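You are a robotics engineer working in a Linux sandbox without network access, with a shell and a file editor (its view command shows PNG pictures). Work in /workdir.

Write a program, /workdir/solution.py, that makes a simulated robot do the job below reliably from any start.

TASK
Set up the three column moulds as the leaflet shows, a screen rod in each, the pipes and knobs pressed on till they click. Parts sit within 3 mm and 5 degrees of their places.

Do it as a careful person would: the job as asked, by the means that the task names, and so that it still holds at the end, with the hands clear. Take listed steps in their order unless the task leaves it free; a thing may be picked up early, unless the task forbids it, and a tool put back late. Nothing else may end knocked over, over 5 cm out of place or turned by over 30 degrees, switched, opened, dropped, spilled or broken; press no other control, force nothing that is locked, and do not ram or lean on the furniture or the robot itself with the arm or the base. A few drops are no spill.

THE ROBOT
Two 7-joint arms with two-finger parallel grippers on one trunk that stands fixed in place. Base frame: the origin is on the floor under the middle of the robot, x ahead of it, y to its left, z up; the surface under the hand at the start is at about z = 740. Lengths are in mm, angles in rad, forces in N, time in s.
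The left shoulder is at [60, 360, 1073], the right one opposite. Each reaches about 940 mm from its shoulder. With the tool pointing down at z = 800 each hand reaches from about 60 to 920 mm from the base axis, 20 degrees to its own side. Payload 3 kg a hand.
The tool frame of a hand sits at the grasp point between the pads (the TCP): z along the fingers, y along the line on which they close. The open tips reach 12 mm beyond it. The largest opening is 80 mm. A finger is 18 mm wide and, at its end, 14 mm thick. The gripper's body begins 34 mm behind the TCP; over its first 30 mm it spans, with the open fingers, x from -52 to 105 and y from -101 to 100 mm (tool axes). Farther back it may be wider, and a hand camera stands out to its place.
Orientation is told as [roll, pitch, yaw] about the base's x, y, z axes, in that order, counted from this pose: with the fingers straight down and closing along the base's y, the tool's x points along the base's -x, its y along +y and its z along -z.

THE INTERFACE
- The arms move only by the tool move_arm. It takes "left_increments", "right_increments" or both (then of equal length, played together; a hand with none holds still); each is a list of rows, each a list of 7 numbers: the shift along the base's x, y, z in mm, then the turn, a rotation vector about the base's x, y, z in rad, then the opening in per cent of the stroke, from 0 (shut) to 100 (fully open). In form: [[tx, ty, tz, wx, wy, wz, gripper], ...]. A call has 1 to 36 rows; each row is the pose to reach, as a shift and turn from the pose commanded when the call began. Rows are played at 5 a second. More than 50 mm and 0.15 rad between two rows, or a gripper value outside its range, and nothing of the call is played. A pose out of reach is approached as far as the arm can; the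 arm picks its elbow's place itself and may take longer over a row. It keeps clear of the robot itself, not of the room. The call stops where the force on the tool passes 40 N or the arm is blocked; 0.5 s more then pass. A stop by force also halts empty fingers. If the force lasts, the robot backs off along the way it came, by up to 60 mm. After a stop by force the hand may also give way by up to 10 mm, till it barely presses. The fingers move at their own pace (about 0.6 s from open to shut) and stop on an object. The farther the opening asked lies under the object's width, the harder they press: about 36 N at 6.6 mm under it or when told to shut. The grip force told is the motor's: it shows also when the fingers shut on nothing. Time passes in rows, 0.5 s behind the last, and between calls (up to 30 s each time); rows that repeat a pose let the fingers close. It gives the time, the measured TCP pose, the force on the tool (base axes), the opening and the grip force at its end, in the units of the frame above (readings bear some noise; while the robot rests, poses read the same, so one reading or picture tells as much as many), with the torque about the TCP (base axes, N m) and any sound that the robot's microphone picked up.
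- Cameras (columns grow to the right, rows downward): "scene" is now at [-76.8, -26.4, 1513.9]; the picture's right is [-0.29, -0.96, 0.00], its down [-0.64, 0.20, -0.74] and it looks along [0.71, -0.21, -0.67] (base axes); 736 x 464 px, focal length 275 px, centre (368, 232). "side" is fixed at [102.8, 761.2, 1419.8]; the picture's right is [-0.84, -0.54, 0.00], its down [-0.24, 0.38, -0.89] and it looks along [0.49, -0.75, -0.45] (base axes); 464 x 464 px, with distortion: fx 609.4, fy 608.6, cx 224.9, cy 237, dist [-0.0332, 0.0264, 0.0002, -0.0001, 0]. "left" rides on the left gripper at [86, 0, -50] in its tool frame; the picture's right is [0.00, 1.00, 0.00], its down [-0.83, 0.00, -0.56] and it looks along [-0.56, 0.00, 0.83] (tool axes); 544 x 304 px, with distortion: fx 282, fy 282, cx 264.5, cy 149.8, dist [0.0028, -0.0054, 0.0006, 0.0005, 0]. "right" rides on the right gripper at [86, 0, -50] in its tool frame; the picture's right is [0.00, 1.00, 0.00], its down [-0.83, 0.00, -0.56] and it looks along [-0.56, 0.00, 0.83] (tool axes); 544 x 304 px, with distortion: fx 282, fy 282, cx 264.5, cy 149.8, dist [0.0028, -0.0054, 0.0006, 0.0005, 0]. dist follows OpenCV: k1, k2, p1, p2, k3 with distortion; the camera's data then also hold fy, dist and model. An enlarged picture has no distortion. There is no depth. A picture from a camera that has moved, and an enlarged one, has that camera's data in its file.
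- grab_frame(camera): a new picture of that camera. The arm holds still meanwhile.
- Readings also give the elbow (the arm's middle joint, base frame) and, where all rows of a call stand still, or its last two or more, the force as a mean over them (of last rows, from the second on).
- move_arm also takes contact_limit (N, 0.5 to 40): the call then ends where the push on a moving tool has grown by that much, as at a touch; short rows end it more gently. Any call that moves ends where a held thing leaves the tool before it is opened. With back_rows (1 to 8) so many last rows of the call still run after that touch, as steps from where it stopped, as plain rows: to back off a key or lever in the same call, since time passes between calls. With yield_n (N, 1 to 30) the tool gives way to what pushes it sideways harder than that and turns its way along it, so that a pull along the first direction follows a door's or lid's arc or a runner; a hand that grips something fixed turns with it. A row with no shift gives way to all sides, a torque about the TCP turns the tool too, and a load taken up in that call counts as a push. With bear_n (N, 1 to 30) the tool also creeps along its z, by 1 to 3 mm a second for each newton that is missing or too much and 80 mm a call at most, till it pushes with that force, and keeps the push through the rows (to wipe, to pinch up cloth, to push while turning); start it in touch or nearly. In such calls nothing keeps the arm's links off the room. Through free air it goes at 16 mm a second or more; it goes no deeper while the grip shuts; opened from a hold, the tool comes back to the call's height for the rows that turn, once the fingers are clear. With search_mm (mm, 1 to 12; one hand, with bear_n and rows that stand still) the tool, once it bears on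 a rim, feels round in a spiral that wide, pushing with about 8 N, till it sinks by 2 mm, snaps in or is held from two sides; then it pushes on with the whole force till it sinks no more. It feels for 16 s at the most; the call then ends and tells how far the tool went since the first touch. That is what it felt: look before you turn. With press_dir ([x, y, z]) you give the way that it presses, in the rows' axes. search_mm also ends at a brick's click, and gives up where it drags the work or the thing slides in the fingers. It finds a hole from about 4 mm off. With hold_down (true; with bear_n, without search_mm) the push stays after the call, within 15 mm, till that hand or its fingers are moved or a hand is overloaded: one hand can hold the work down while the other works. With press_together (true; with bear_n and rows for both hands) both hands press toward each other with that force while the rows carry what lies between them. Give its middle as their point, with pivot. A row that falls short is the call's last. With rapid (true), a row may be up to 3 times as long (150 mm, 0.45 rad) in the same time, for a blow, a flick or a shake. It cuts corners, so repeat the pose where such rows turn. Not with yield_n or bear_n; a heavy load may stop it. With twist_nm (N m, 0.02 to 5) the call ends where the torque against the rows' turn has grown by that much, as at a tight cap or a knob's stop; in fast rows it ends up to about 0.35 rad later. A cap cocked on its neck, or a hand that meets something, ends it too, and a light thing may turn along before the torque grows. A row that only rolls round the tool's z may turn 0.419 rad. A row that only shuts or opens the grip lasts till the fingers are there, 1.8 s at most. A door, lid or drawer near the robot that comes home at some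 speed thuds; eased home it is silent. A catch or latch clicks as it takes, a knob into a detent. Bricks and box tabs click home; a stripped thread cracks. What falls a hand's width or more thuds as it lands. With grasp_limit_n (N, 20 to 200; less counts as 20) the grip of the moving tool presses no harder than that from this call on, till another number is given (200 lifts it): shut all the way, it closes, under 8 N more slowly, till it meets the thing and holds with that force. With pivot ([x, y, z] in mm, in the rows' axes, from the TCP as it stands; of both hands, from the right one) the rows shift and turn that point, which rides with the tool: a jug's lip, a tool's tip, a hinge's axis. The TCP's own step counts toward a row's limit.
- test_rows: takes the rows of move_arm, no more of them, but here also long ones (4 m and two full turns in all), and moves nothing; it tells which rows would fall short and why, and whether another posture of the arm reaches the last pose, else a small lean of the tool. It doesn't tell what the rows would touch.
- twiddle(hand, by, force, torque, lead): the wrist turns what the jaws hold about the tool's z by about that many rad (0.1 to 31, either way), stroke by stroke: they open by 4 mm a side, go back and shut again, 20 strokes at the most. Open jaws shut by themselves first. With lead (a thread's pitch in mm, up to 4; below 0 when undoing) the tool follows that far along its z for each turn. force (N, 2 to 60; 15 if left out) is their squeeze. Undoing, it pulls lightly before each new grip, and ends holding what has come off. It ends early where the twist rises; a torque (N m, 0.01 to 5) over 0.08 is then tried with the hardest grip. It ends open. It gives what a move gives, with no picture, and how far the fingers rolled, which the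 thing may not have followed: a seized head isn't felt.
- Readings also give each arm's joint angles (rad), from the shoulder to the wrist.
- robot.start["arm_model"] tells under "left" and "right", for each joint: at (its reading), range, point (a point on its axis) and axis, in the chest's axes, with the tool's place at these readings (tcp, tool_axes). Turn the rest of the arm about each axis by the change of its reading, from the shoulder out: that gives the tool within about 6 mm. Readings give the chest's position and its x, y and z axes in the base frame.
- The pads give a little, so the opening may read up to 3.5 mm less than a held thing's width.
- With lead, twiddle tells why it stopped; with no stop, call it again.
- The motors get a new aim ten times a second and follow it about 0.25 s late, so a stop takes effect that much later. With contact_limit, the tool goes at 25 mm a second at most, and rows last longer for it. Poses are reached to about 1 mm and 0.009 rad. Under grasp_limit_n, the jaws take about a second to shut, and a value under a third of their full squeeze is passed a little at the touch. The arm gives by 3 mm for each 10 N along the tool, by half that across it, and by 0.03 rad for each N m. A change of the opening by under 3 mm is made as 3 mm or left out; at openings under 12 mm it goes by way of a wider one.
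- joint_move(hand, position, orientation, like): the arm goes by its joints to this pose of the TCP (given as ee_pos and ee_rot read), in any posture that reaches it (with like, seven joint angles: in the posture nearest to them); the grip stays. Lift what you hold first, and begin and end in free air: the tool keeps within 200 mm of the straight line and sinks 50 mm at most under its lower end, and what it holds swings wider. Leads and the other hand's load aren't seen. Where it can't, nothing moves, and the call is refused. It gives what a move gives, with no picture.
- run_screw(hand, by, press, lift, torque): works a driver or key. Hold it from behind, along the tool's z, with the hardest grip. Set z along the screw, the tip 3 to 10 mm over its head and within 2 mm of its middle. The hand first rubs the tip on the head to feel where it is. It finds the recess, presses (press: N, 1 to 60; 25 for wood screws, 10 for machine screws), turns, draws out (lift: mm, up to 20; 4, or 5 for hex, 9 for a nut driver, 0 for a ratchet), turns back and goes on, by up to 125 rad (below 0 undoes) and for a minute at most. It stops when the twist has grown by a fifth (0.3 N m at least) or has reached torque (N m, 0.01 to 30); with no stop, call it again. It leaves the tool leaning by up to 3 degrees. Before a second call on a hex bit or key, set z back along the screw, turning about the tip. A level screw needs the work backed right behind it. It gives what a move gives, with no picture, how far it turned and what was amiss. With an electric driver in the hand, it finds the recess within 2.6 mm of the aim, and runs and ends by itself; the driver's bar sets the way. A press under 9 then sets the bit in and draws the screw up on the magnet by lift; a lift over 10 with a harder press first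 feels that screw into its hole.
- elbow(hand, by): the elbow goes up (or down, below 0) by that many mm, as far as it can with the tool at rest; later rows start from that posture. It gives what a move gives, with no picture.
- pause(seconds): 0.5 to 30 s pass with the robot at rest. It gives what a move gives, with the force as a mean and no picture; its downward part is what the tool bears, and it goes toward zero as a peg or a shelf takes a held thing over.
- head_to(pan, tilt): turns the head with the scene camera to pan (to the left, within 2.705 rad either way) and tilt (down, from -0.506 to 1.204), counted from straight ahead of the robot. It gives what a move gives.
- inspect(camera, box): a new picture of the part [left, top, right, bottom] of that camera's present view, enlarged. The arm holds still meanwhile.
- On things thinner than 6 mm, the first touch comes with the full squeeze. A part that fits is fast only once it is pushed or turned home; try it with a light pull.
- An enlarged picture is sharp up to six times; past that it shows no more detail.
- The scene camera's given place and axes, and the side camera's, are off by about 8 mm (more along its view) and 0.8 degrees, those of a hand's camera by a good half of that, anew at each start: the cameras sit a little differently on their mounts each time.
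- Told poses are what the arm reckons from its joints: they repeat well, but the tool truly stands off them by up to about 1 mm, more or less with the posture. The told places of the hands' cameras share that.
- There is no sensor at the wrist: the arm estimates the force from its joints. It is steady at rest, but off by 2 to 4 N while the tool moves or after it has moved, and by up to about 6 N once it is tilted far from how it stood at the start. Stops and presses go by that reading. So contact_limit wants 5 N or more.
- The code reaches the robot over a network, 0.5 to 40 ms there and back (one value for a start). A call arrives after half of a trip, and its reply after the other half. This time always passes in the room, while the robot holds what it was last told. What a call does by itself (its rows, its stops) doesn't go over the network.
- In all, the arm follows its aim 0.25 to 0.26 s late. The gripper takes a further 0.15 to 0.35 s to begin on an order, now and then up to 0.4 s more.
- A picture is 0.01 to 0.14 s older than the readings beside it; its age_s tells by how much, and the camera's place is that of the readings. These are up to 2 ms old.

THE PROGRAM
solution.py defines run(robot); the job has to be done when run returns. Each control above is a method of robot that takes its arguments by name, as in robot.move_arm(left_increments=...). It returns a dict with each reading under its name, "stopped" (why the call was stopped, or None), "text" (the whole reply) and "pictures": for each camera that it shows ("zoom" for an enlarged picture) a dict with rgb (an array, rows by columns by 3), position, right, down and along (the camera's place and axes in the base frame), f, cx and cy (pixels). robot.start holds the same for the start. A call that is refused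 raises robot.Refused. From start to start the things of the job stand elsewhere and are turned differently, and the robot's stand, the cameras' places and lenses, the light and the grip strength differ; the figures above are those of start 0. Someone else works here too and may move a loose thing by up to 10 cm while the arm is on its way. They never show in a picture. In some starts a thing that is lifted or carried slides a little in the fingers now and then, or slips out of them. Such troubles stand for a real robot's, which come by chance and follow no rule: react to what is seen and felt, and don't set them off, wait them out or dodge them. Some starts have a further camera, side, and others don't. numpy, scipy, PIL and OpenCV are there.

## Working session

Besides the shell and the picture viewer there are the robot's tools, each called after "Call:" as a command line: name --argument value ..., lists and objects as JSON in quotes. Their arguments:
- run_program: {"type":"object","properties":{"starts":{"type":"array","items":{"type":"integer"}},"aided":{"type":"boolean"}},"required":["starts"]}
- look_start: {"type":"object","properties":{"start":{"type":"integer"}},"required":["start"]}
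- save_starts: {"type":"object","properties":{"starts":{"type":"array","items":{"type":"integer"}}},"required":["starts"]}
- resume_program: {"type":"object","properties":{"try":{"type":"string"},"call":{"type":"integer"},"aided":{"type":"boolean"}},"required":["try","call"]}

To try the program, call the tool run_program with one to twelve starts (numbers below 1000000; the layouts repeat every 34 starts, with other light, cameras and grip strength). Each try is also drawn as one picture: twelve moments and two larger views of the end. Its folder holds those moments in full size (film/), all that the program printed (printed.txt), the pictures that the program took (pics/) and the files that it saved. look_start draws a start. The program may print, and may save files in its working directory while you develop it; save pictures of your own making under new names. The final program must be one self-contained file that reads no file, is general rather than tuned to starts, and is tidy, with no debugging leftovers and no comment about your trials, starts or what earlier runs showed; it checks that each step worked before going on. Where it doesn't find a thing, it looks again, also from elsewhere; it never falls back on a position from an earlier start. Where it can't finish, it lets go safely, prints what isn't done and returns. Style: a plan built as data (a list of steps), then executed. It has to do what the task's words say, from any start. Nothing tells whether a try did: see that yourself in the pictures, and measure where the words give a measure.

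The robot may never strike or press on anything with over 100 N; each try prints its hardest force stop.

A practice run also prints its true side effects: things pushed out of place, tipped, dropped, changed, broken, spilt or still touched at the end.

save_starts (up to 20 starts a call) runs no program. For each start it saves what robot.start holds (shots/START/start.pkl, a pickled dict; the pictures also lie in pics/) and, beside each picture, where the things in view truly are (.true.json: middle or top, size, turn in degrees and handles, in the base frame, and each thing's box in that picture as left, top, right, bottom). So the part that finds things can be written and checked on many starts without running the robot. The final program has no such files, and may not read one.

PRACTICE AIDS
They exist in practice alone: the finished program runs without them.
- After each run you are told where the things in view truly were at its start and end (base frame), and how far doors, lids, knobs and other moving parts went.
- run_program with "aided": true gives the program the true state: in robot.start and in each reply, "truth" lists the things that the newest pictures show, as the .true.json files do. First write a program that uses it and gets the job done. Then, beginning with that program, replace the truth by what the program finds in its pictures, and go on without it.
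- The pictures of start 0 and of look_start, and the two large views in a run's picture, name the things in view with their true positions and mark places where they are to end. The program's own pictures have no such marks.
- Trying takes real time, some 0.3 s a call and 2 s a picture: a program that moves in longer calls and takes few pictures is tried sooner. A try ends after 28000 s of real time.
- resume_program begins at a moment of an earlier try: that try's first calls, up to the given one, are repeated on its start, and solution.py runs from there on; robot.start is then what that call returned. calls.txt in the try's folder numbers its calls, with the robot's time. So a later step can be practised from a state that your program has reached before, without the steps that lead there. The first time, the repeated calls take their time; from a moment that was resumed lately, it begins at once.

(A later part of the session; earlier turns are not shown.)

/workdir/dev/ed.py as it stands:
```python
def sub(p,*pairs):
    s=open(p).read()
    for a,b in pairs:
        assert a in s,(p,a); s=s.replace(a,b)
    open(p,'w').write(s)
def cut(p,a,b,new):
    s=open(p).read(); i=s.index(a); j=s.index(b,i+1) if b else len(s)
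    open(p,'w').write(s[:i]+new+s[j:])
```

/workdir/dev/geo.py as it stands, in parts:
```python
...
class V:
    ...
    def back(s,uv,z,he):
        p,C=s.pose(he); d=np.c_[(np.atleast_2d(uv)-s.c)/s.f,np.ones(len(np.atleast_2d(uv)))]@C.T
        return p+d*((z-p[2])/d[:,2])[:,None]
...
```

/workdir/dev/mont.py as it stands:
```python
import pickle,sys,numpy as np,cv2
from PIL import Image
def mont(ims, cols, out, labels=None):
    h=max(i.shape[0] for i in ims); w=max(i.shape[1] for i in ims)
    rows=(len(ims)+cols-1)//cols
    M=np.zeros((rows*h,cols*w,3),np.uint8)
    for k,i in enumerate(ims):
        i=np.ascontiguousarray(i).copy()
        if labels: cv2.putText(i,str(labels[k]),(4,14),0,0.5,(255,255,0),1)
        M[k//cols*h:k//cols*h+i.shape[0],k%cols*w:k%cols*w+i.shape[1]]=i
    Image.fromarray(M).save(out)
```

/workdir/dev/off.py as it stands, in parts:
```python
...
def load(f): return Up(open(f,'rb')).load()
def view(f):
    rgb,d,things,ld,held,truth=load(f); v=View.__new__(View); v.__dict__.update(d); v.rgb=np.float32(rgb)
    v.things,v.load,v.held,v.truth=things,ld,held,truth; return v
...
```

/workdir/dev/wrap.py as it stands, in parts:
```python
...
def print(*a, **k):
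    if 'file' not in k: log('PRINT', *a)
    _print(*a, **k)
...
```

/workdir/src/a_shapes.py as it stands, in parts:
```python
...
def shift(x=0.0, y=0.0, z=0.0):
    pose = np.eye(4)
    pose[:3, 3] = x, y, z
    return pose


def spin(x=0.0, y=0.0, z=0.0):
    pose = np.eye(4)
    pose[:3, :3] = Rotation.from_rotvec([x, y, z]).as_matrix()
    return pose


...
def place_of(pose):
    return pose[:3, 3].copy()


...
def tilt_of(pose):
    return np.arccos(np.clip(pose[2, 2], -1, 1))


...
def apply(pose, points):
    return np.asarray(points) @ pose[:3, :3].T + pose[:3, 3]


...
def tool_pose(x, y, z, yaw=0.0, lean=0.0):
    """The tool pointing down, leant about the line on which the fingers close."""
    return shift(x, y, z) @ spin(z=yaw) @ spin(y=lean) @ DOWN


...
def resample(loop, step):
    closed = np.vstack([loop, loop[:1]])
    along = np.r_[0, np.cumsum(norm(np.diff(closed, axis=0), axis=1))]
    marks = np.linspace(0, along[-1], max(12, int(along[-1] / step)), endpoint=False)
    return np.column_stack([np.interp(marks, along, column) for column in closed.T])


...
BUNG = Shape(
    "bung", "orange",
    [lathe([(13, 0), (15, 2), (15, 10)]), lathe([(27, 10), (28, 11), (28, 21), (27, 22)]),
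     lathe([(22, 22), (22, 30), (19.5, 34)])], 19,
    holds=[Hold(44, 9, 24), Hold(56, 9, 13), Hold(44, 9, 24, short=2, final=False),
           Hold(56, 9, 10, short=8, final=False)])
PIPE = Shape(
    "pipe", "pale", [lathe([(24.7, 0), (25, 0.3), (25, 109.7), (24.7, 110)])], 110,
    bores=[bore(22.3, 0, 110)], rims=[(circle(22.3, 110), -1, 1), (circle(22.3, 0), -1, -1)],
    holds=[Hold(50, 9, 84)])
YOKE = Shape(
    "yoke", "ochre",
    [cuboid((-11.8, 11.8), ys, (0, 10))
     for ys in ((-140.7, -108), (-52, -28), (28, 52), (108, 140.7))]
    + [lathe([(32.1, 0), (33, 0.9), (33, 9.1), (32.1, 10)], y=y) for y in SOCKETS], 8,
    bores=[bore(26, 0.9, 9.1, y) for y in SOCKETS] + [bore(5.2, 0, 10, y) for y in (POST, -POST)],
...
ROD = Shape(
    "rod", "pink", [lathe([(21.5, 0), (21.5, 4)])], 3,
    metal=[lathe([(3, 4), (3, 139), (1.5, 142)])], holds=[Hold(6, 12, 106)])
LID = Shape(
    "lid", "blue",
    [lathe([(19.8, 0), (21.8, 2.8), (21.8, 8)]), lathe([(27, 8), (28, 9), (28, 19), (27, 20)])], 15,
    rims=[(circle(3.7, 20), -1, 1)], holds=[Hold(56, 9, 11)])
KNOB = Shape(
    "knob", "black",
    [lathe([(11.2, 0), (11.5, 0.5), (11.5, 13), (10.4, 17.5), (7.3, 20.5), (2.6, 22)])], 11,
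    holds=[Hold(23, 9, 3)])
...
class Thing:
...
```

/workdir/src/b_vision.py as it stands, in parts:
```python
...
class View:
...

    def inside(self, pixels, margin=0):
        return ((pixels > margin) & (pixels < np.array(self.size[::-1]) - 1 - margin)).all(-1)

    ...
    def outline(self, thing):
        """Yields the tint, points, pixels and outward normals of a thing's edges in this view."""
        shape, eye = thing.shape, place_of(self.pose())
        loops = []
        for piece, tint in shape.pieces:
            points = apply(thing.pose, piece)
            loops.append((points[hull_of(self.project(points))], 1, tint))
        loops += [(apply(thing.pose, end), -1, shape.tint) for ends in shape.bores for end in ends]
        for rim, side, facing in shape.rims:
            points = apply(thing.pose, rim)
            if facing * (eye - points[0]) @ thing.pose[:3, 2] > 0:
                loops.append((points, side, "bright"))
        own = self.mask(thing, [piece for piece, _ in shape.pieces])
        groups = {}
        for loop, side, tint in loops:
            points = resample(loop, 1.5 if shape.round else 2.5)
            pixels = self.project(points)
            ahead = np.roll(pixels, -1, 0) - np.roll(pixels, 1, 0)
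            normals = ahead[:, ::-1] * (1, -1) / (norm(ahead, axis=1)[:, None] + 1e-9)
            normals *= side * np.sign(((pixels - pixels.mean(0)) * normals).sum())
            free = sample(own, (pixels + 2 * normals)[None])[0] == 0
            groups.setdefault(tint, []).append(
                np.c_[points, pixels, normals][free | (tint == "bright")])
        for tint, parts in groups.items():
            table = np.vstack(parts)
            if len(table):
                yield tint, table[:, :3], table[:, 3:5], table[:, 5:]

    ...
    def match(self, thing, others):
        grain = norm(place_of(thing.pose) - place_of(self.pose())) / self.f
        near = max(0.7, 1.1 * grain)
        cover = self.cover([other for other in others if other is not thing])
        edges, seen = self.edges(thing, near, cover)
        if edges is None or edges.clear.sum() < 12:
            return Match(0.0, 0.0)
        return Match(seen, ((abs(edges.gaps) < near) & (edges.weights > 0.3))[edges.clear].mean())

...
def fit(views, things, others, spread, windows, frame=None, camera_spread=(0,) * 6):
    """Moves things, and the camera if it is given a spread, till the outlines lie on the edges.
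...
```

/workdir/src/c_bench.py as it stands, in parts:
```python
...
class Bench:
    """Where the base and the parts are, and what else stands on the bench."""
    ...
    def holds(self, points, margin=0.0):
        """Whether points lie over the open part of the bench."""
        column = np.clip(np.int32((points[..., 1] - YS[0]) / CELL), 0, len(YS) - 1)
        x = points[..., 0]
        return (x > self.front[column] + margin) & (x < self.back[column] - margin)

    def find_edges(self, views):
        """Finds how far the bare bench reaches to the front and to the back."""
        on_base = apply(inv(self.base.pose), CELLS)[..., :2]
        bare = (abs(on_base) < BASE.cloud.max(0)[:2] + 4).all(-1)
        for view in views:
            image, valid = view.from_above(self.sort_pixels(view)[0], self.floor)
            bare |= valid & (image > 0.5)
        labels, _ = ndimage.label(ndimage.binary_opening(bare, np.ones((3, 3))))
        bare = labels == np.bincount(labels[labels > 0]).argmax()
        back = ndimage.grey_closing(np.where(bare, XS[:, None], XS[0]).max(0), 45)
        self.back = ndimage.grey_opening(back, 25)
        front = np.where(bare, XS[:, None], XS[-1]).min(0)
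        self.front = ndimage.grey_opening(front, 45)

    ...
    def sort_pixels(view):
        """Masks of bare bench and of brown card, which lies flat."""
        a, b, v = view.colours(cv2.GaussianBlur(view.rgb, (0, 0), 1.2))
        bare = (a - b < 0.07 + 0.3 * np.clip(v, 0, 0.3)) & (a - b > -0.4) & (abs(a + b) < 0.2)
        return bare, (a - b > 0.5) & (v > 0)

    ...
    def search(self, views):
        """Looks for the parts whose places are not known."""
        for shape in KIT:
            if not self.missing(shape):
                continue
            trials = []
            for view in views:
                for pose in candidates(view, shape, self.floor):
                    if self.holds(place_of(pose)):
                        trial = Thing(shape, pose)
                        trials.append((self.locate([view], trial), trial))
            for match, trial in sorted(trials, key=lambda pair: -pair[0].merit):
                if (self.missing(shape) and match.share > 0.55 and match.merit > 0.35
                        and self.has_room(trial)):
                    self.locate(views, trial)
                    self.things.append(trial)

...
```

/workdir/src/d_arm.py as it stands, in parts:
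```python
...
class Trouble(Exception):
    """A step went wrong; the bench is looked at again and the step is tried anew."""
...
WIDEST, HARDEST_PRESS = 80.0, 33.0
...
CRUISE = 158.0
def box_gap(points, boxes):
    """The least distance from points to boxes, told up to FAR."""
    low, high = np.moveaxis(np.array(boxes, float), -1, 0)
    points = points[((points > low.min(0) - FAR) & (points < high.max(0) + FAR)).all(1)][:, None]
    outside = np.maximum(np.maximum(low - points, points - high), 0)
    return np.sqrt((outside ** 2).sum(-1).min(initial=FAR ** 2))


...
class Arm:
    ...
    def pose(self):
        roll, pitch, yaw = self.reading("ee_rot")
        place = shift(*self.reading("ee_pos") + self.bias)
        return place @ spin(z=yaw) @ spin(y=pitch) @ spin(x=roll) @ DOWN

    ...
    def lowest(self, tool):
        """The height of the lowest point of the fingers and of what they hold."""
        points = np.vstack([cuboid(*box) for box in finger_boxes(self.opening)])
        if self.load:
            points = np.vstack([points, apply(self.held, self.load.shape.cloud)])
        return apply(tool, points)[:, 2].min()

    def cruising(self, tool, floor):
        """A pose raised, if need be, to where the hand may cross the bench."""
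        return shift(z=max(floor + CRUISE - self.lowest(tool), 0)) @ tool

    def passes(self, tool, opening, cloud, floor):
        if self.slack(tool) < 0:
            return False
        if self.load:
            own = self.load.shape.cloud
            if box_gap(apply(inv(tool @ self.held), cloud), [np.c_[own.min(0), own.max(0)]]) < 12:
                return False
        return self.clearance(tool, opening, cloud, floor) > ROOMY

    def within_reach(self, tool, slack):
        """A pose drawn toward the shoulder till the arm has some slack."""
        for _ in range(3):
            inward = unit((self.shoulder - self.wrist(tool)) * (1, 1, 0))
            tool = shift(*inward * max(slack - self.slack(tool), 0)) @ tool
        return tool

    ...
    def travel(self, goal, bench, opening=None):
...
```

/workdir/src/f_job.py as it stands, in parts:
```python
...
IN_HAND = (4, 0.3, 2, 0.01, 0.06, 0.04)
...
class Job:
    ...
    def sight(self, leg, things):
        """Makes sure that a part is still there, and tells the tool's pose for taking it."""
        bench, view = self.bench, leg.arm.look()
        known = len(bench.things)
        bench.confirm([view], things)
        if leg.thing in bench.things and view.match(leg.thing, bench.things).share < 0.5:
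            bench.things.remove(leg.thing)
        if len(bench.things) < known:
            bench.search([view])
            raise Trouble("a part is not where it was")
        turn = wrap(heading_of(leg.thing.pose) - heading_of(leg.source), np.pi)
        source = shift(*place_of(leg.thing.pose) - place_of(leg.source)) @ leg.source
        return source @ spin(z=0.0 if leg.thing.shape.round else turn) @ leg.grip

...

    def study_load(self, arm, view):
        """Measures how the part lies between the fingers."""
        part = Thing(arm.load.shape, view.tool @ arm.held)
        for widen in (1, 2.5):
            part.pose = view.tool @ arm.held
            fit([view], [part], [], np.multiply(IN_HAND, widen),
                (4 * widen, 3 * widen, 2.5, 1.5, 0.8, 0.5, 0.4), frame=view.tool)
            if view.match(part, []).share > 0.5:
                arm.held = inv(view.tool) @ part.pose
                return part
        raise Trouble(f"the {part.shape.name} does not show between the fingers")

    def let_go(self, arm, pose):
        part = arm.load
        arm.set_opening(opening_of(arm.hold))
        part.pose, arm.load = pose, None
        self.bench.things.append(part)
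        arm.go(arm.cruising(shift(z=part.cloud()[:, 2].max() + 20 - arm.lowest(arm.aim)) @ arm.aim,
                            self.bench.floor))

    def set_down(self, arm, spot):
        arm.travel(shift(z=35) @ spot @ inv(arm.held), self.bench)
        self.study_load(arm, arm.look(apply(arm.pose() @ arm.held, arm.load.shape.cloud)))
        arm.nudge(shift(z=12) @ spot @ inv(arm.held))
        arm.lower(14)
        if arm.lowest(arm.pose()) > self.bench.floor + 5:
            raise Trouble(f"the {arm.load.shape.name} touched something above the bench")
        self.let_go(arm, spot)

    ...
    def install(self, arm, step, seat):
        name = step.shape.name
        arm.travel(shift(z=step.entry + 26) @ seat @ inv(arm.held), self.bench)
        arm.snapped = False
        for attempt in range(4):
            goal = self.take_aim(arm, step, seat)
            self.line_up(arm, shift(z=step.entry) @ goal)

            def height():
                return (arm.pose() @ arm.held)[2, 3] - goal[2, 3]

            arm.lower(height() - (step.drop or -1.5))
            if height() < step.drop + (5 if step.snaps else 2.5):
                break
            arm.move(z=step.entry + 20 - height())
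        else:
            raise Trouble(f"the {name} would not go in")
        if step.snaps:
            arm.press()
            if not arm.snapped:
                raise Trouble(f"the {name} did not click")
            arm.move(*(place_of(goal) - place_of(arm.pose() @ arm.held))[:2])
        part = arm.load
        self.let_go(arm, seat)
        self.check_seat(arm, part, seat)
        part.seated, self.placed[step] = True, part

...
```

View /workdir/start0/pics/000_scene.png

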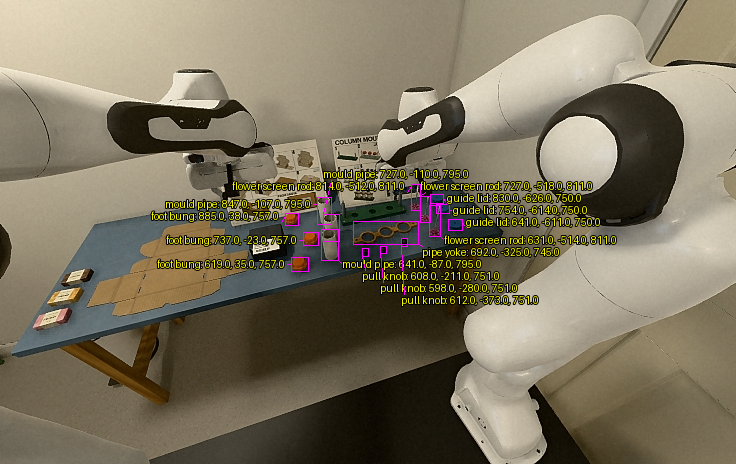

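View /workdir/start0/pics/000_side.png

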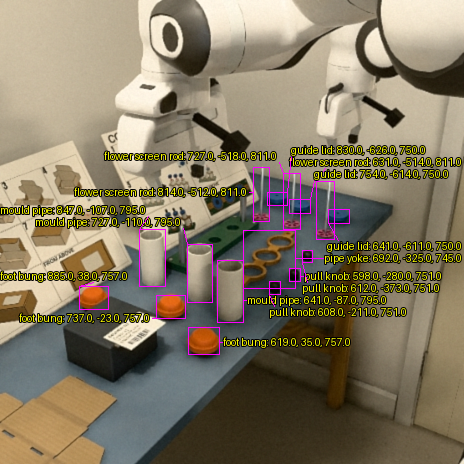

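```bash
cd /workdir && cat runs/011_start9/log.txt | cut -c1-250; ls runs/011_start9 runs/011_start9/pics | head -80; cat dev/t14.py
```

```text
  23    30    missing ['pipe', 'bung']
  35    52 PRINT Traceback (most recent call last):
  File "solution.py", line 1462, in run
    try: _run(spy)
         ~~~~^^^^^
  File "solution.py", line 1301, in run
    job.survey()
    ~~~~~~~~~~^^
  File "solution.py", line 1351, in <lambda>
    setattr(cls, name, lambda self, *a, **k: f(old, self, *a, **k))
                                             ~^^^^^^^^^^^^^^^^^^^^
  File "solution.py", line 1365, in _
    t0 = time.process_time(); old(s); b = s.bench
                              ~~~^^^
  File "solution.py", line 1116, in survey
    views += self.find_missing()
             ~~~~~~~~~~~~~~~~~^^
  File "solution.py", line 1351, in <lambda>
    setattr(cls, name, lambda self, *a, **k: f(old, self, *a, **k))
                                             ~^^^^^^^^^^^^^^^^^^^^
  File "solution.py", line 1440, in _
    r = old(s)
  File "solution.py", line 1128, in find_missing
    views.append(self.look_from(self.right, station, bench.base))
                 ~~~~~~~~~~~~~~^^^^^^^^^^^^^^^^^^^^^^^^^^^^^^^^^
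  File "solution.py", line 1089, in look_from
    arm.travel(shift(*place_of(base.pose)) @ tool_pose(*station), self.bench, WIDEST)
    ~~~~~~~~~~^^^^^^^^^^^^^^^^^^^^^^^^^^^^^^^^^^^^^^^^^^^^^^^^^^^^^^^^^^^^^^^^^^^^^^^
  File "solution.py", line 823, in travel
    raise Trouble(f"no clear way for the {self.side} arm")
<run_path>.Trouble: no clear way for the right arm

  35    52 PRINT END placed 0 real 113 s cpu 13
runs/011_start9:
calls.txt
film
film.png
log.txt
pics
printed.txt
solution.py
view_0003.pkl
view_0005.pkl
view_0007.pkl
view_0009.pkl
view_0011.pkl
view_0013.pkl
view_0015.pkl
view_0017.pkl
view_0019.pkl
view_0021.pkl
view_0023.pkl
view_0025.pkl
view_0027.pkl
view_0029.pkl
view_0031.pkl
view_0033.pkl
view_0035.pkl

runs/011_start9/pics:
000_left.json
000_left.png
000_right.json
000_right.png
000_scene.json
000_scene.png
000_side.json
000_side.png
004_right.json
004_right.png
006_zoom.json
006_zoom.png
009_zoom.json
009_zoom.png
011_zoom.json
011_zoom.png
014_zoom.json
014_zoom.png
016_right.json
016_right.png
019_right.json
019_right.png
021_right.json
021_right.png
023_right.json
023_right.png
026_right.json
026_right.png
028_right.json
028_right.png
031_right.json
031_right.png
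033_right.json
033_right.png
035_right.json
035_right.png
038_right.json
038_right.png
040_right.json
040_right.png
043_right.json
043_right.png
exec(open('dev/off.py').read()); ims=[]
v=view('runs/011_start1/view_0234.pkl'); print(place_of(v.tool),[ (t['centre'],t['tilt']) for t in v.truth if 'rod' in t['name']], apply(v.tool@v.held,(0,0,71)))
for f in ['runs/011_start5/view_0295.pkl']+[f for f in sorted(glob.glob('runs/011_start4/view_03*.pkl')) if load(f)[3] and load(f)[3].shape is KNOB][:1]:
    v=view(f); p=Thing(v.load.shape,v.tool@v.held); a=p.pose
    fit([v],[p],[],IN_HAND,(4,3,2.5,1.5,.8,.5,.4),frame=v.tool)
    print(place_of(p.pose)-place_of(a),turn_of(p.pose@inv(a)),v.match(p,[]),v.bench,[t['centre'] for t in v.truth if 'knob' in t['name']],apply(a,(0,0,11)))
    ims+=[draw(v,[p],k=2)[0:300,300:800]]
mont(ims,2,'pics/m.png')
# start 9
fs=sorted(glob.glob('runs/011_start9/view_*.pkl')); V=[view(f) for f in fs]; cam=V[-1].camera; th=V[-1].things
print([(t.shape.name[0],*place_of(t.pose)[:2].round().tolist()) for t in th if t.shape in (PIPE,BUNG)])
b=Bench(th[0]); b.things=th
for v in V: v.camera=cam
W=V[5:11]; b.find_edges(W); print(b.back[::15].astype(int)); print(b.front[::15].astype(int))
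for sh,xy in ((BUNG,(836,18)),(PIPE,(816,-122)),(PIPE,(745,-106)),(BUNG,(744,-12)),(BUNG,(627,11)),(PIPE,(649,-72))):
    t=Thing(sh,shift(*xy,740)); print(sh.name,xy,b.holds(place_of(t.pose)),['%.2f %.2f'%v.match(t,[o for o in th if distance(o.pose,t.pose)>5]) for v in W[3:]])
```

```bash
cd /workdir && cat > dev/t15.py <<'E'
exec(open('dev/off.py').read()); ims=[]
fs=sorted(glob.glob('runs/011_start9/view_*.pkl')); V=[view(f) for f in fs]; cam=V[-1].camera; th=V[-1].things
print(cam.bench)
for v in V[5:11]:
    v.camera=cam
    bare,card=Bench.sort_pixels(v)
    im=np.uint8(v.rgb); m=im.copy(); m[bare]=(m[bare]*.5+np.array([0,127,0])).astype(np.uint8); m[card]=(m[card]*.5+np.array([127,0,0])).astype(np.uint8)
    print(v.bench)
    ims+=[cv2.rotate(im,cv2.ROTATE_180),cv2.rotate(m,cv2.ROTATE_180)]
mont(ims[4:],2,'pics/m.png')
E
python dev/t15.py
```

```text
[ 85.34  97.91 102.77]
[ 85.1   97.64 102.48]
[ 98.2  112.66 118.26]
[ 94.81 108.77 114.17]
[106.46 122.13 128.2 ]
[105.62 121.18 127.2 ]
[ 95.53 109.6  115.04]
```

View /workdir/pics/m.png

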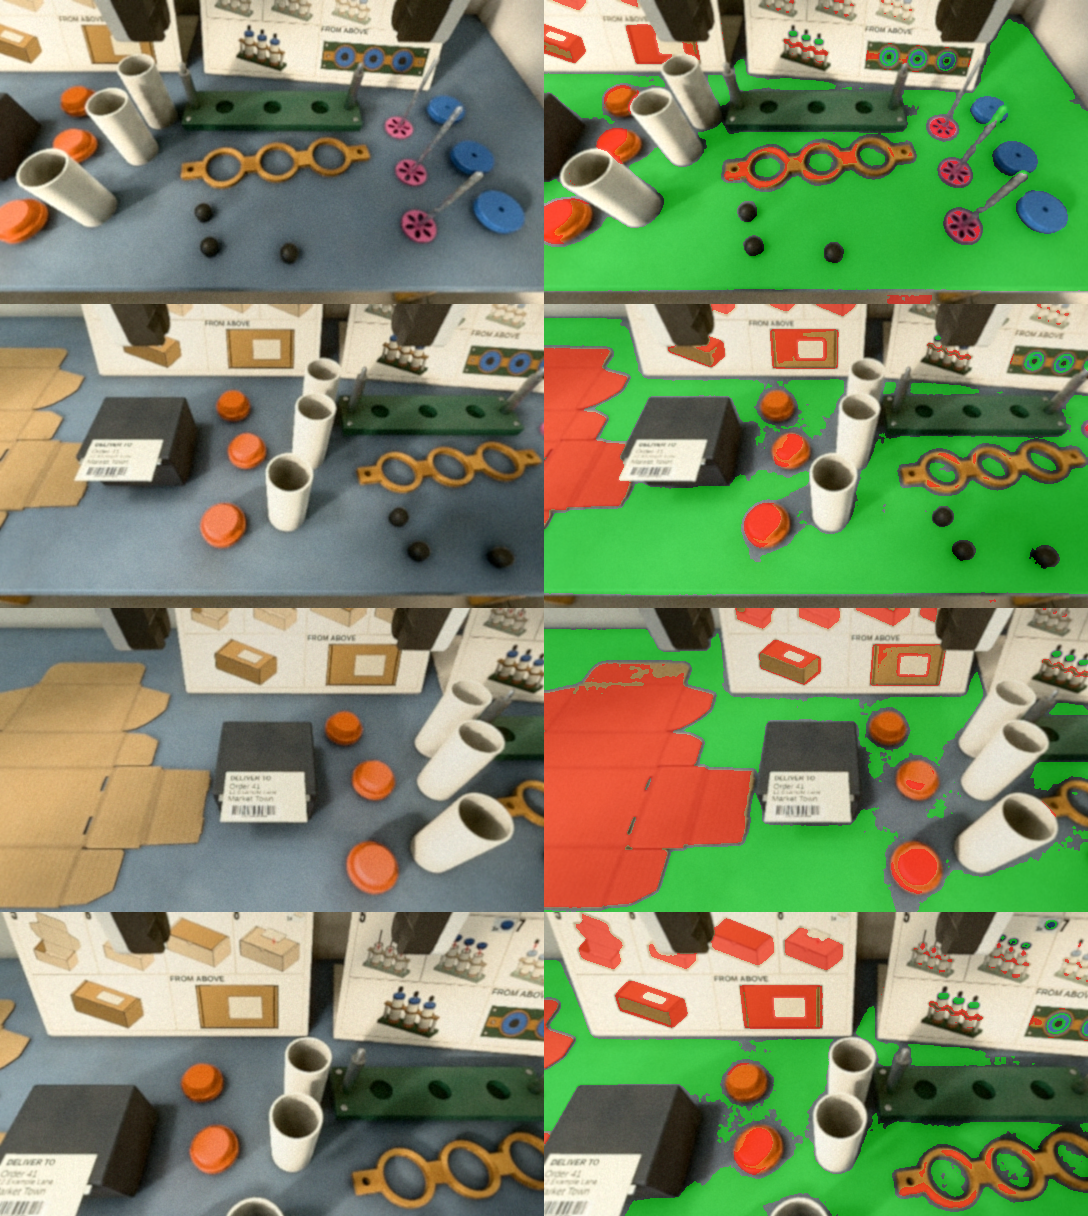

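```bash
cd /workdir && tail -22 runs/011_start1/log.txt | cut -c1-200; grep -n "" runs/011_start1/calls.txt | sed -n '226,240p' | cut -c1-260; for s in 0 1 4 5 6 7 8; do echo == $s; grep inhand runs/011_start$s/log.txt | awk '{print}' | python -c "
import sys,re,numpy as np
for l in sys.stdin:
    m=re.findall(r'\[([^\]]*)\]',l); d=np.array(m[0].split(),float); r=np.array(m[1].split(),float)
    if np.linalg.norm(d)>2.2 or np.linalg.norm(r)>30: print(l[:110].rstrip())
"; grep -c "not where" runs/011_start$s/log.txt; done
```

```text
 209   314    lower True F [ 2.  -0.1  1. ] foot [-0.03 -0.44  6.84] tilt 8 w 63.7
 209   314    let go F [ 2.  -0.1  1. ] foot [-0.03 -0.44  6.84] tilt 8 w 63.7
 212   317    seat [-0.56 -0.4   0.14] [1. 0. 2.] 0.13 0.94 true[825.0, -310.0, 835.0] tilt 0 d=[0.31 0.07 0.14]
 212   317 == STEP 7 rod 80.0
 212   317 fetch right rod [ 613.34 -463.34] lean 0.00 hold 6 0.0 final cost 20
 214   321    sight [ 0.34 -0.35] 1.00 1.00 true[612.0, -464.0, 811.0] tilt 0 d=[1.69 0.31 0.  ]
 216   325    lower True F [ 0.8 -2.3  0.3] tcp [ 614.3 -464.5  857.6] w 30.4
 217   327    held [ 0.83 -0.35 -0.2 ] [-3. -0. -2.] w 5.2 grip 27.0
 219   331    inhand [-0.41  0.28  0.67] [ 1. 11. -2.] 1.00 1.00 true[825.0, -229.0, 978.0] tilt 0 d=[1.26 0.08 0.17]
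 219   331    aim [-1.45 -1.04  0.13] ['0.41 0.95']
 223   335    lined F [-0.1 -2.   1.1] foot [  0.37  -0.49 100.64] tilt 6 w 5.2
 224   339    lower True F [ 1.2 -0.7  3.6] foot [ 0.85 -0.14  0.44] tilt 4 w 5.2
 224   339    let go F [ 1.2 -0.7  3.6] foot [ 0.85 -0.14  0.44] tilt 4 w 5.2
 227   342    seat [-0.22 -0.67 -0.09] [ 5. -7.  0.] 0.00 0.00 true[824.0, -231.0, 853.0] tilt 0 d=[ 1.21  0.48 -0.09]
 227   342 == STEP 8 rod 0.0
 227   342 fetch right rod [ 747.03 -498.38] lean 0.00 hold 6 0.0 final cost 20
 229   345    sight [-0.79  0.09] 1.00 1.00 true[745.0, -499.0, 811.0] tilt 0 d=[1.24 0.71 0.  ]
 231   349    lower True F [-0.3 -2.   0.2] tcp [ 746.5 -498.1  857.9] w 30.2
 232   351    held [ 0.26 -0.35 -0.1 ] [-3.  5. -6.] w 5.4 grip 26.7
 234   354 PRINT Trying again, as the rod does not show between the fingers.
 234   354 PRINT Giving up, as the rod does not show between the fingers.
 235   357 PRINT END placed 8 real 622 s cpu 29
226:226 342.3 s move_arm
227:227 342.4 s inspect
228:228 345.2 s move_arm
229:229 345.2 s grab_frame
230:230 346.4 s move_arm
231:231 349.1 s move_arm
232:232 350.6 s move_arm
233:233 354.4 s move_arm
234:234 354.4 s inspect
235:235 357.1 s move_arm
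== 0
  76   125    inhand [-1.13  1.5  -0.84] [ 43.  10. -46.] 0.60 1.00 true[601.0, 81.0, 792.0] tilt 0 d=[-1.48
1
== 1
 103   177    inhand [ 0.35 -0.16 -4.37] [16. 12. -6.] 0.61 1.00 true[826.0, -390.0, 796.0] tilt 0 d=[0.63 0.3
0
== 4
  74   117    inhand [-0.23  1.19  0.  ] [ 24.   2. -27.] 0.60 1.00 true[600.0, 31.0, 792.0] tilt 0 d=[ 0.01
0
== 5
0
== 6
  73   136    inhand [-0.99  2.58 -1.56] [ 69.   3. -76.] 0.58 0.89 true[600.0, -160.0, 792.0] tilt 1 d=[-0.93
0
== 7
  72   131    inhand [-0.14  1.04  0.34] [ 21.   7. -26.] 0.64 1.00 true[602.0, 9.0, 792.0] tilt 0 d=[-1.69 -0
 197   303    inhand [0.16 0.29 0.61] [67.  3. -2.] 0.42 0.99 true[825.0, -311.0, 906.0] tilt 4 d=[0.17 0.81 0
1
== 8
8
```

```bash
cd /workdir && cat > /tmp/e1.py <<'E'
exec(open('dev/ed.py').read())
sub('src/b_vision.py',
("""        groups = {}
        for loop, side, tint in loops:
            points = resample(loop, 1.5 if shape.round else 2.5)
""","""        step = np.clip(5 * self.grain(thing), 0.6, 1.5) * (1 if shape.round else 1.6)
        groups = {}
        for loop, side, tint in loops:
            points = resample(loop, step)
"""),
("""    def inside(self, pixels, margin=0):""","""    def grain(self, thing):
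        \"\"\"The size of a pixel at a thing.\"\"\"
        return norm(place_of(thing.pose) - place_of(self.pose())) / self.f

    def inside(self, pixels, margin=0):"""),
("""        grain = norm(place_of(thing.pose) - place_of(self.pose())) / self.f
        near = max(0.7, 1.1 * grain)
""","""        near = max(0.7, 1.1 * self.grain(thing))
"""))
sub('src/c_bench.py',
("""        bare = labels == np.bincount(labels[labels > 0]).argmax()
""","""        bare = (labels > 0) & (np.bincount(labels.ravel())[labels] > 400)
"""),
("if self.holds(place_of(pose)):","if self.holds(place_of(pose), -10):"))
sub('src/d_arm.py',
("""        return shift(z=max(floor + CRUISE - self.lowest(tool), 0)) @ tool
""","""        return self.within_reach(shift(z=max(floor + CRUISE - self.lowest(tool), 0)) @ tool)

    def leeway(self):
        \"\"\"How far the load could slide down and still be held.\"\"\"
        return self.load.shape.height - self.hold.low
"""),
("""            if box_gap(apply(inv(tool @ self.held), cloud), [np.c_[own.min(0), own.max(0)]]) < 12:
""","""            box = np.c_[own.min(0) - (0, 0, self.leeway()), own.max(0)]
            if box_gap(apply(inv(tool @ self.held), cloud), [box]) < 10:
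"""),
("def within_reach(self, tool, slack):","def within_reach(self, tool, slack=1.5):"))
sub('src/f_job.py',
("""        arm.travel(shift(*place_of(base.pose)) @ tool_pose(*station), self.bench, WIDEST)
""","""        goal = shift(*place_of(base.pose)) @ tool_pose(*station)
        arm.travel(arm.within_reach(goal, 5), self.bench, WIDEST)
"""),
("""        if leg.thing in bench.things and view.match(leg.thing, bench.things).share < 0.5:
            bench.things.remove(leg.thing)
""","""        match = view.match(leg.thing, bench.things)
        if leg.thing in bench.things and match.seen > 0.2 and match.share < 0.5:
            bench.things.remove(leg.thing)
"""),
("""        arm.travel(shift(z=step.entry + 26) @ seat @ inv(arm.held), self.bench)
""","""        hover = step.entry + max(26, arm.leeway() + 10)
        arm.travel(arm.within_reach(shift(z=hover) @ seat @ inv(arm.held)), self.bench)
"""),
("""        arm.travel(shift(z=35) @ spot @ inv(arm.held), self.bench)
""","""        hover = shift(z=25 + arm.leeway()) @ spot @ inv(arm.held)
        arm.travel(arm.within_reach(hover), self.bench)
"""))
cut('src/f_job.py','    def study_load(','    def let_go(','''    def study_load(self, arm, view):
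        """Measures how the part lies between the fingers, where it may have slid or swung."""
        shape, trials = arm.load.shape, []
        for swings in ([0], [-0.3, -0.15, 0.15, 0.3]):
            for slide, swing in product(np.arange(0, arm.leeway(), 6), swings):
                part = Thing(shape, shift(z=-slide) @ view.tool @ spin(y=swing) @ arm.held)
                fit([view], [part], [], IN_HAND, (4, 3, 2.5, 1.5, 0.8, 0.5, 0.4), frame=view.tool)
                match = view.match(part, [])
                trials.append((match.share - 0.004 * slide - 0.2 * abs(swing), match, part))
            _, match, part = max(trials, key=lambda trial: trial[0])
            if match.share > 0.75:
                break
        if match.share > 0.5:
            arm.held = inv(view.tool) @ part.pose
        elif trials[0][1].seen > 0.15:
            raise Trouble(f"the {shape.name} does not show between the fingers")
        return Thing(shape, view.tool @ arm.held)

''')
E
python /tmp/e1.py && cat > dev/t16.py <<'E'
exec(open('dev/off.py').read())
import os
for s in (0,1,4,5,6,7,8,9):
    fs=sorted(glob.glob(f'runs/011_start{s}/view_*.pkl')); V=[view(f) for f in fs[:12]]; cam=V[-1].camera; th=V[-1].things
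    for v in V: v.camera=cam
    b=Bench(th[0]); W=[v for v in V if v.things is None][-6:]; b.find_edges(W); print(s,b.back[20:560:20].astype(int)); print('  ',b.front[20:560:20].astype(int))
class A: pass
for s in (0,1,5,7):
  for f in sorted(glob.glob(f'runs/011_start{s}/view_*.pkl')):
    v=view(f)
    if v.load is None: continue
    a=A(); a.load=v.load; a.held=v.held; lw={BUNG:10,PIPE:26,ROD:36,YOKE:7.5,LID:9,KNOB:19}[v.load.shape]; a.leeway=lambda:lw
    t0=time.time()
    try: p=Job.study_load(None,a,v)
    except Trouble as e: print(f,e); continue
    mid=apply(p.pose,(0,0,p.shape.height/2)); x=min([x for x in v.truth if x['name'].split()[-1]==p.shape.name],key=lambda x:norm(mid-x['centre']))
    print(f[-21:],p.shape.name,place_of(p.pose)-place_of(v.tool@v.held),'tilt %.1f/%s'%(np.degrees(tilt_of(p.pose)),x['tilt']),'err',mid-x['centre'],'%.2f %.2f'%v.match(p,[]),'%.1fs'%(time.time()-t0))
E
python dev/t16.py
```

```text
0 [ 480  480 1038 1038 1038 1038  880  880  880  882  884  888  892  896  900  902  904  964  930  930  930  928  928  928  930  928  928]
   [1038 1038  550  550  550  550  550  550  550  550  550  548  548  548  548  548  548  548  548  548  548  548  548  548  548  548  548]
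1 [ 480  480 1038 1038 1038 1038  896  896  896  900  906  908  912  916  920  924 1038 1038  932  932  930  930  930  930  932  932  932]
   [1038 1038  552  550  552  552  552  550  550  550  550  550  550  550  550  550  550  550  550  550  550  550  550  550  550  550  550]
4 [ 480  480 1038 1038 1038 1038 1038  906  904  900  900  896  894  892  890  888  888  930  930  930  930  930  930  930  930  930  930]
   [1038 1038  550  548  548  548  548  548  548  548  548  548  548  548  548  548  548  548  548  548  548  548  548  548  548  548  548]
5 [ 480  480 1038 1038 1038  986  906  904  904  902  902  900  896  896  894  894 1004 1006 1006 1006 1012  926  926  930  930  928  928]
   [1038 1038  550  550  550  550  550  550  550  550  548  548  548  548  548  548  546  548  548  548  548  548  548  548  548  548  548]
6 [ 480  480 1038 1038 1038 1038  926  920  916  912  906  902  896  892  890  890  932  994  928  928  928  928  926  926  928  928  926]
   [1038 1038  548  548  546  546  546  546  546  546  546  546  546  546  546  546  546  546  546  546  546  546  546  546  546  546  546]
7 [ 480  480 1038 1038 1038 1036  918  916  916  916  916  916  918  918  920  920 1038 1038  932  932  932  930  930  930  930  930  930]
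   [1038 1038  550  550  550  550  550  550  550  550  550  550  550  550  550  550  550  550  550  550  550  550  550  550  550  550  550]
8 [ 480  480 1038 1038 1038 1038  926  920  916  910  906  900  896  890  886  886  886  932  928  928  928  928  928  928  928  928  928]
   [1038 1038  552  550  550  550  550  550  550  550  550  550  550  550  550  550  550  550  550  548  548  550  550  550  550  550  550]
9 [ 480  480 1038 1038 1038 1028  982  982 1006 1010  994  908  908  908  912  916  920  932  926  926  926  924  924  924  926  926  926]
   [1038 1038  550  548  548  548  548  548  548  548  548  548  548  548  548  548  548  548  548  546  546  546  546  546  546  546  548]
_start0/view_0032.pkl bung [0.38 0.32 0.42] tilt 0.3/0 err [-0.87  0.35  0.22] 0.64 1.00 0.0s
_start0/view_0054.pkl bung [0.53 0.06 0.2 ] tilt 0.3/0 err [-0.8 -0.1 -0.2] 0.58 1.00 0.0s
_start0/view_0076.pkl bung [-1.13  1.55 -0.62] tilt 2.7/0 err [-1.49  0.05 -0.43] 0.58 1.00 0.0s
_start0/view_0091.pkl bung [-0.29  0.27  0.7 ] tilt 0.5/0 err [-1.21  0.16  1.01] 0.64 1.00 0.0s
_start0/view_0108.pkl pipe [-0.29 -0.23  1.5 ] tilt 0.4/0 err [-0.33 -0.13  2.  ] 0.34 1.00 0.1s
_start0/view_0130.pkl pipe [-0.28 -0.11  1.42] tilt 0.2/0 err [-0.81 -0.27  1.32] 0.36 0.99 0.1s
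_start0/view_0152.pkl pipe [-0.1   0.12  1.21] tilt 0.4/0 err [-0.72  0.14  2.01] 0.29 0.93 0.1s
_start0/view_0175.pkl yoke [ 0.48 -0.62  0.86] tilt 0.3/0 err [-0.78  0.57  0.46] 0.34 0.99 0.1s
_start0/view_0190.pkl rod [-0.66 -0.32  0.55] tilt 0.7/0 err [ 1.13 -0.67  1.04] 1.00 0.99 0.1s
_start0/view_0205.pkl rod [-0.01  0.07  0.35] tilt 0.2/0 err [ 0.05 -0.56  0.25] 1.00 0.99 0.1s
_start0/view_0220.pkl rod [-0.43  0.18  0.36] tilt 0.5/0 err [0.79 0.03 0.96] 1.00 0.99 0.1s
_start0/view_0237.pkl lid [ 0.18 -0.44  0.36] tilt 0.1/0 err [0.35 0.66 0.96] 0.73 0.97 0.0s
_start0/view_0254.pkl lid [ 0.14 -0.2   0.82] tilt 0.2/0 err [0.36 0.12 1.12] 0.73 0.98 0.0s
_start0/view_0271.pkl lid [-0.46 -0.01  0.49] tilt 0.1/0 err [-0.35 -0.13  0.49] 0.73 0.96 0.0s
_start0/view_0288.pkl knob [-0.42 -0.22  1.27] tilt 0.2/0 err [ 0.36 -0.43  0.77] 0.39 1.00 0.0s
_start0/view_0309.pkl knob [-0.89 -0.27  1.1 ] tilt 0.3/0 err [-0.11 -0.16  0.2 ] 0.36 1.00 0.0s
_start0/view_0330.pkl knob [-0.51 -0.01  0.97] tilt 0.4/0 err [-0.19  0.35  0.97] 0.38 1.00 0.0s
_start1/view_0032.pkl bung [-0.77 -0.14  0.64] tilt 0.1/1 err [0.8  0.4  0.04] 0.67 0.98 0.0s
_start1/view_0051.pkl bung [-0.14 -0.26  0.21] tilt 0.6/0 err [0.71 0.21 0.41] 0.55 1.00 0.0s
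_start1/view_0068.pkl pipe [0.08 0.59 1.08] tilt 0.3/0 err [1.26 0.85 0.98] 0.39 1.00 0.1s
_start1/view_0087.pkl bung [ 0.13  0.38 -0.43] tilt 0.6/1 err [-0.95  1.21 -0.33] 0.64 1.00 0.0s
_start1/view_0103.pkl bung [ 0.35 -0.16 -4.37] tilt 0.9/0 err [0.63 0.31 0.43] 0.61 1.00 0.0s
_start1/view_0121.pkl pipe [-0.37  0.12  0.83] tilt 0.3/0 err [ 0.68 -0.06  1.24] 0.39 1.00 0.1s
_start1/view_0143.pkl pipe [ 0.2  -0.57  0.83] tilt 0.3/0 err [0.26 0.05 1.13] 0.33 1.00 0.1s
_start1/view_0166.pkl pipe [0.19 0.11 1.12] tilt 0.2/0 err [0.33 0.2  1.12] 0.36 1.00 0.1s
_start1/view_0190.pkl yoke [0.09 0.23 0.76] tilt 0.3/0 err [ 0.77  0.44 -0.02] 0.52 0.99 0.1s
_start1/view_0203.pkl yoke [-0.26 -0.83 -0.14] tilt 0.3/0 err [-0.13  0.07  0.46] 0.42 0.97 0.1s
_start1/view_0219.pkl rod [-0.45  0.27  0.74] tilt 1.0/0 err [1.31 0.09 0.24] 1.00 1.00 0.1s
_start1/view_0234.pkl rod [-42.71  -8.53 -18.74] tilt 19.0/18 err [0.6  0.59 2.49] 0.78 1.00 0.4s
_start5/view_0032.pkl bung [-0.48 -0.68  0.36] tilt 0.1/0 err [-0.23 -0.28  0.36] 0.65 1.00 0.0s
_start5/view_0051.pkl bung [ 0.59  0.02 -0.05] tilt 1.2/0 err [-0.03  0.38 -0.16] 0.56 1.00 0.0s
_start5/view_0068.pkl pipe [-0.11 -0.6   0.4 ] tilt 0.1/0 err [-0.43 -0.69  0.1 ] 0.56 0.98 0.1s
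_start5/view_0082.pkl bung [ 0.55  0.77 -0.24] tilt 1.2/1 err [-0.2  -0.29 -0.54] 0.57 1.00 0.0s
_start5/view_0100.pkl pipe [ 0.12 -0.84  0.76] tilt 0.5/0 err [0.51 0.05 0.36] 0.35 1.00 0.1s
_start5/view_0122.pkl pipe [-0.12 -0.43  0.48] tilt 0.4/0 err [ 0.31 -1.05  0.98] 0.33 0.98 0.1s
_start5/view_0144.pkl pipe [ 0.33 -0.41  0.8 ] tilt 0.4/0 err [ 0.29 -0.02  0.79] 0.31 0.89 0.1s
_start5/view_0167.pkl yoke [-0.46 -0.76  0.4 ] tilt 0.8/0 err [-0.21 -1.    0.7 ] 0.54 0.98 0.1s
_start5/view_0181.pkl yoke [0.44 0.24 0.37] tilt 0.2/0 err [-0.32  0.38  0.37] 0.41 0.98 0.1s
_start5/view_0196.pkl rod [-0.97 -0.64 -0.01] tilt 0.6/0 err [ 0.68 -0.55  0.19] 1.00 0.99 0.1s
_start5/view_0211.pkl rod [-0.38 -0.39  0.74] tilt 0.9/0 err [ 0.43 -0.82  0.64] 1.00 0.98 0.1s
_start5/view_0226.pkl rod [-0.65 -0.11  0.8 ] tilt 0.9/0 err [ 1.54 -0.09  0.29] 1.00 1.00 0.1s
_start5/view_0243.pkl lid [ 0.33 -0.14  0.19] tilt 0.2/0 err [0.55 0.51 0.59] 0.73 0.98 0.0s
_start5/view_0260.pkl lid [ 0.47 -0.61  0.46] tilt 0.1/0 err [ 1.23  0.45 -0.13] 0.74 0.99 0.0s
_start5/view_0278.pkl lid [ 0.6  -0.78  0.72] tilt 0.4/0 err [-0.06 -1.44  0.72] 0.73 0.98 0.0s
_start5/view_0295.pkl knob [ 5.25  0.66 -4.24] tilt 0.6/0 err [ 6.25  0.56 -4.14] 0.19 0.92 0.0s
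_start7/view_0032.pkl bung [-0.1  -0.27  0.31] tilt 0.4/1 err [ 0.45 -0.14  0.41] 0.67 1.00 0.0s
_start7/view_0049.pkl bung [-0.94 -0.78  0.39] tilt 0.5/1 err [0.1  0.6  0.49] 0.55 0.99 0.0s
_start7/view_0072.pkl bung [-0.15  1.04  0.39] tilt 1.3/0 err [-1.69 -0.36  0.08] 0.63 1.00 0.0s
_start7/view_0088.pkl bung [ 0.17 -0.42  0.28] tilt 0.1/1 err [ 0.19 -0.62  0.38] 0.66 1.00 0.0s
_start7/view_0105.pkl pipe [ 0.77 -0.92  0.65] tilt 0.5/0 err [0.23 0.05 0.45] 0.38 1.00 0.1s
_start7/view_0127.pkl pipe [0.21 0.22 0.82] tilt 0.3/0 err [ 0.5  -0.45  1.13] 0.35 1.00 0.1s
_start7/view_0149.pkl pipe [ 0.67 -1.01  0.53] tilt 0.2/0 err [-0.58  0.16  0.13] 0.35 0.98 0.1s
_start7/view_0172.pkl yoke [ 0.31 -0.3  -0.16] tilt 0.7/0 err [ 0.25 -0.19  0.16] 0.55 0.99 0.1s
_start7/view_0189.pkl yoke [ 0.45 -0.09 -0.3 ] tilt 0.4/0 err [ 0.21  0.04 -0.3 ] 0.44 0.98 0.1s
_start7/view_0197.pkl yoke [0.16 0.27 0.63] tilt 4.1/4 err [0.17 0.79 0.29] 0.43 0.98 0.1s
_start7/view_0212.pkl rod [-0.49 -0.36 -0.13] tilt 0.9/0 err [ 0.89  0.45 -0.44] 1.00 1.00 0.1s
_start7/view_0227.pkl rod [-0.49 -0.64  0.29] tilt 0.8/0 err [ 0.74  0.75 -0.22] 1.00 1.00 0.1s
```

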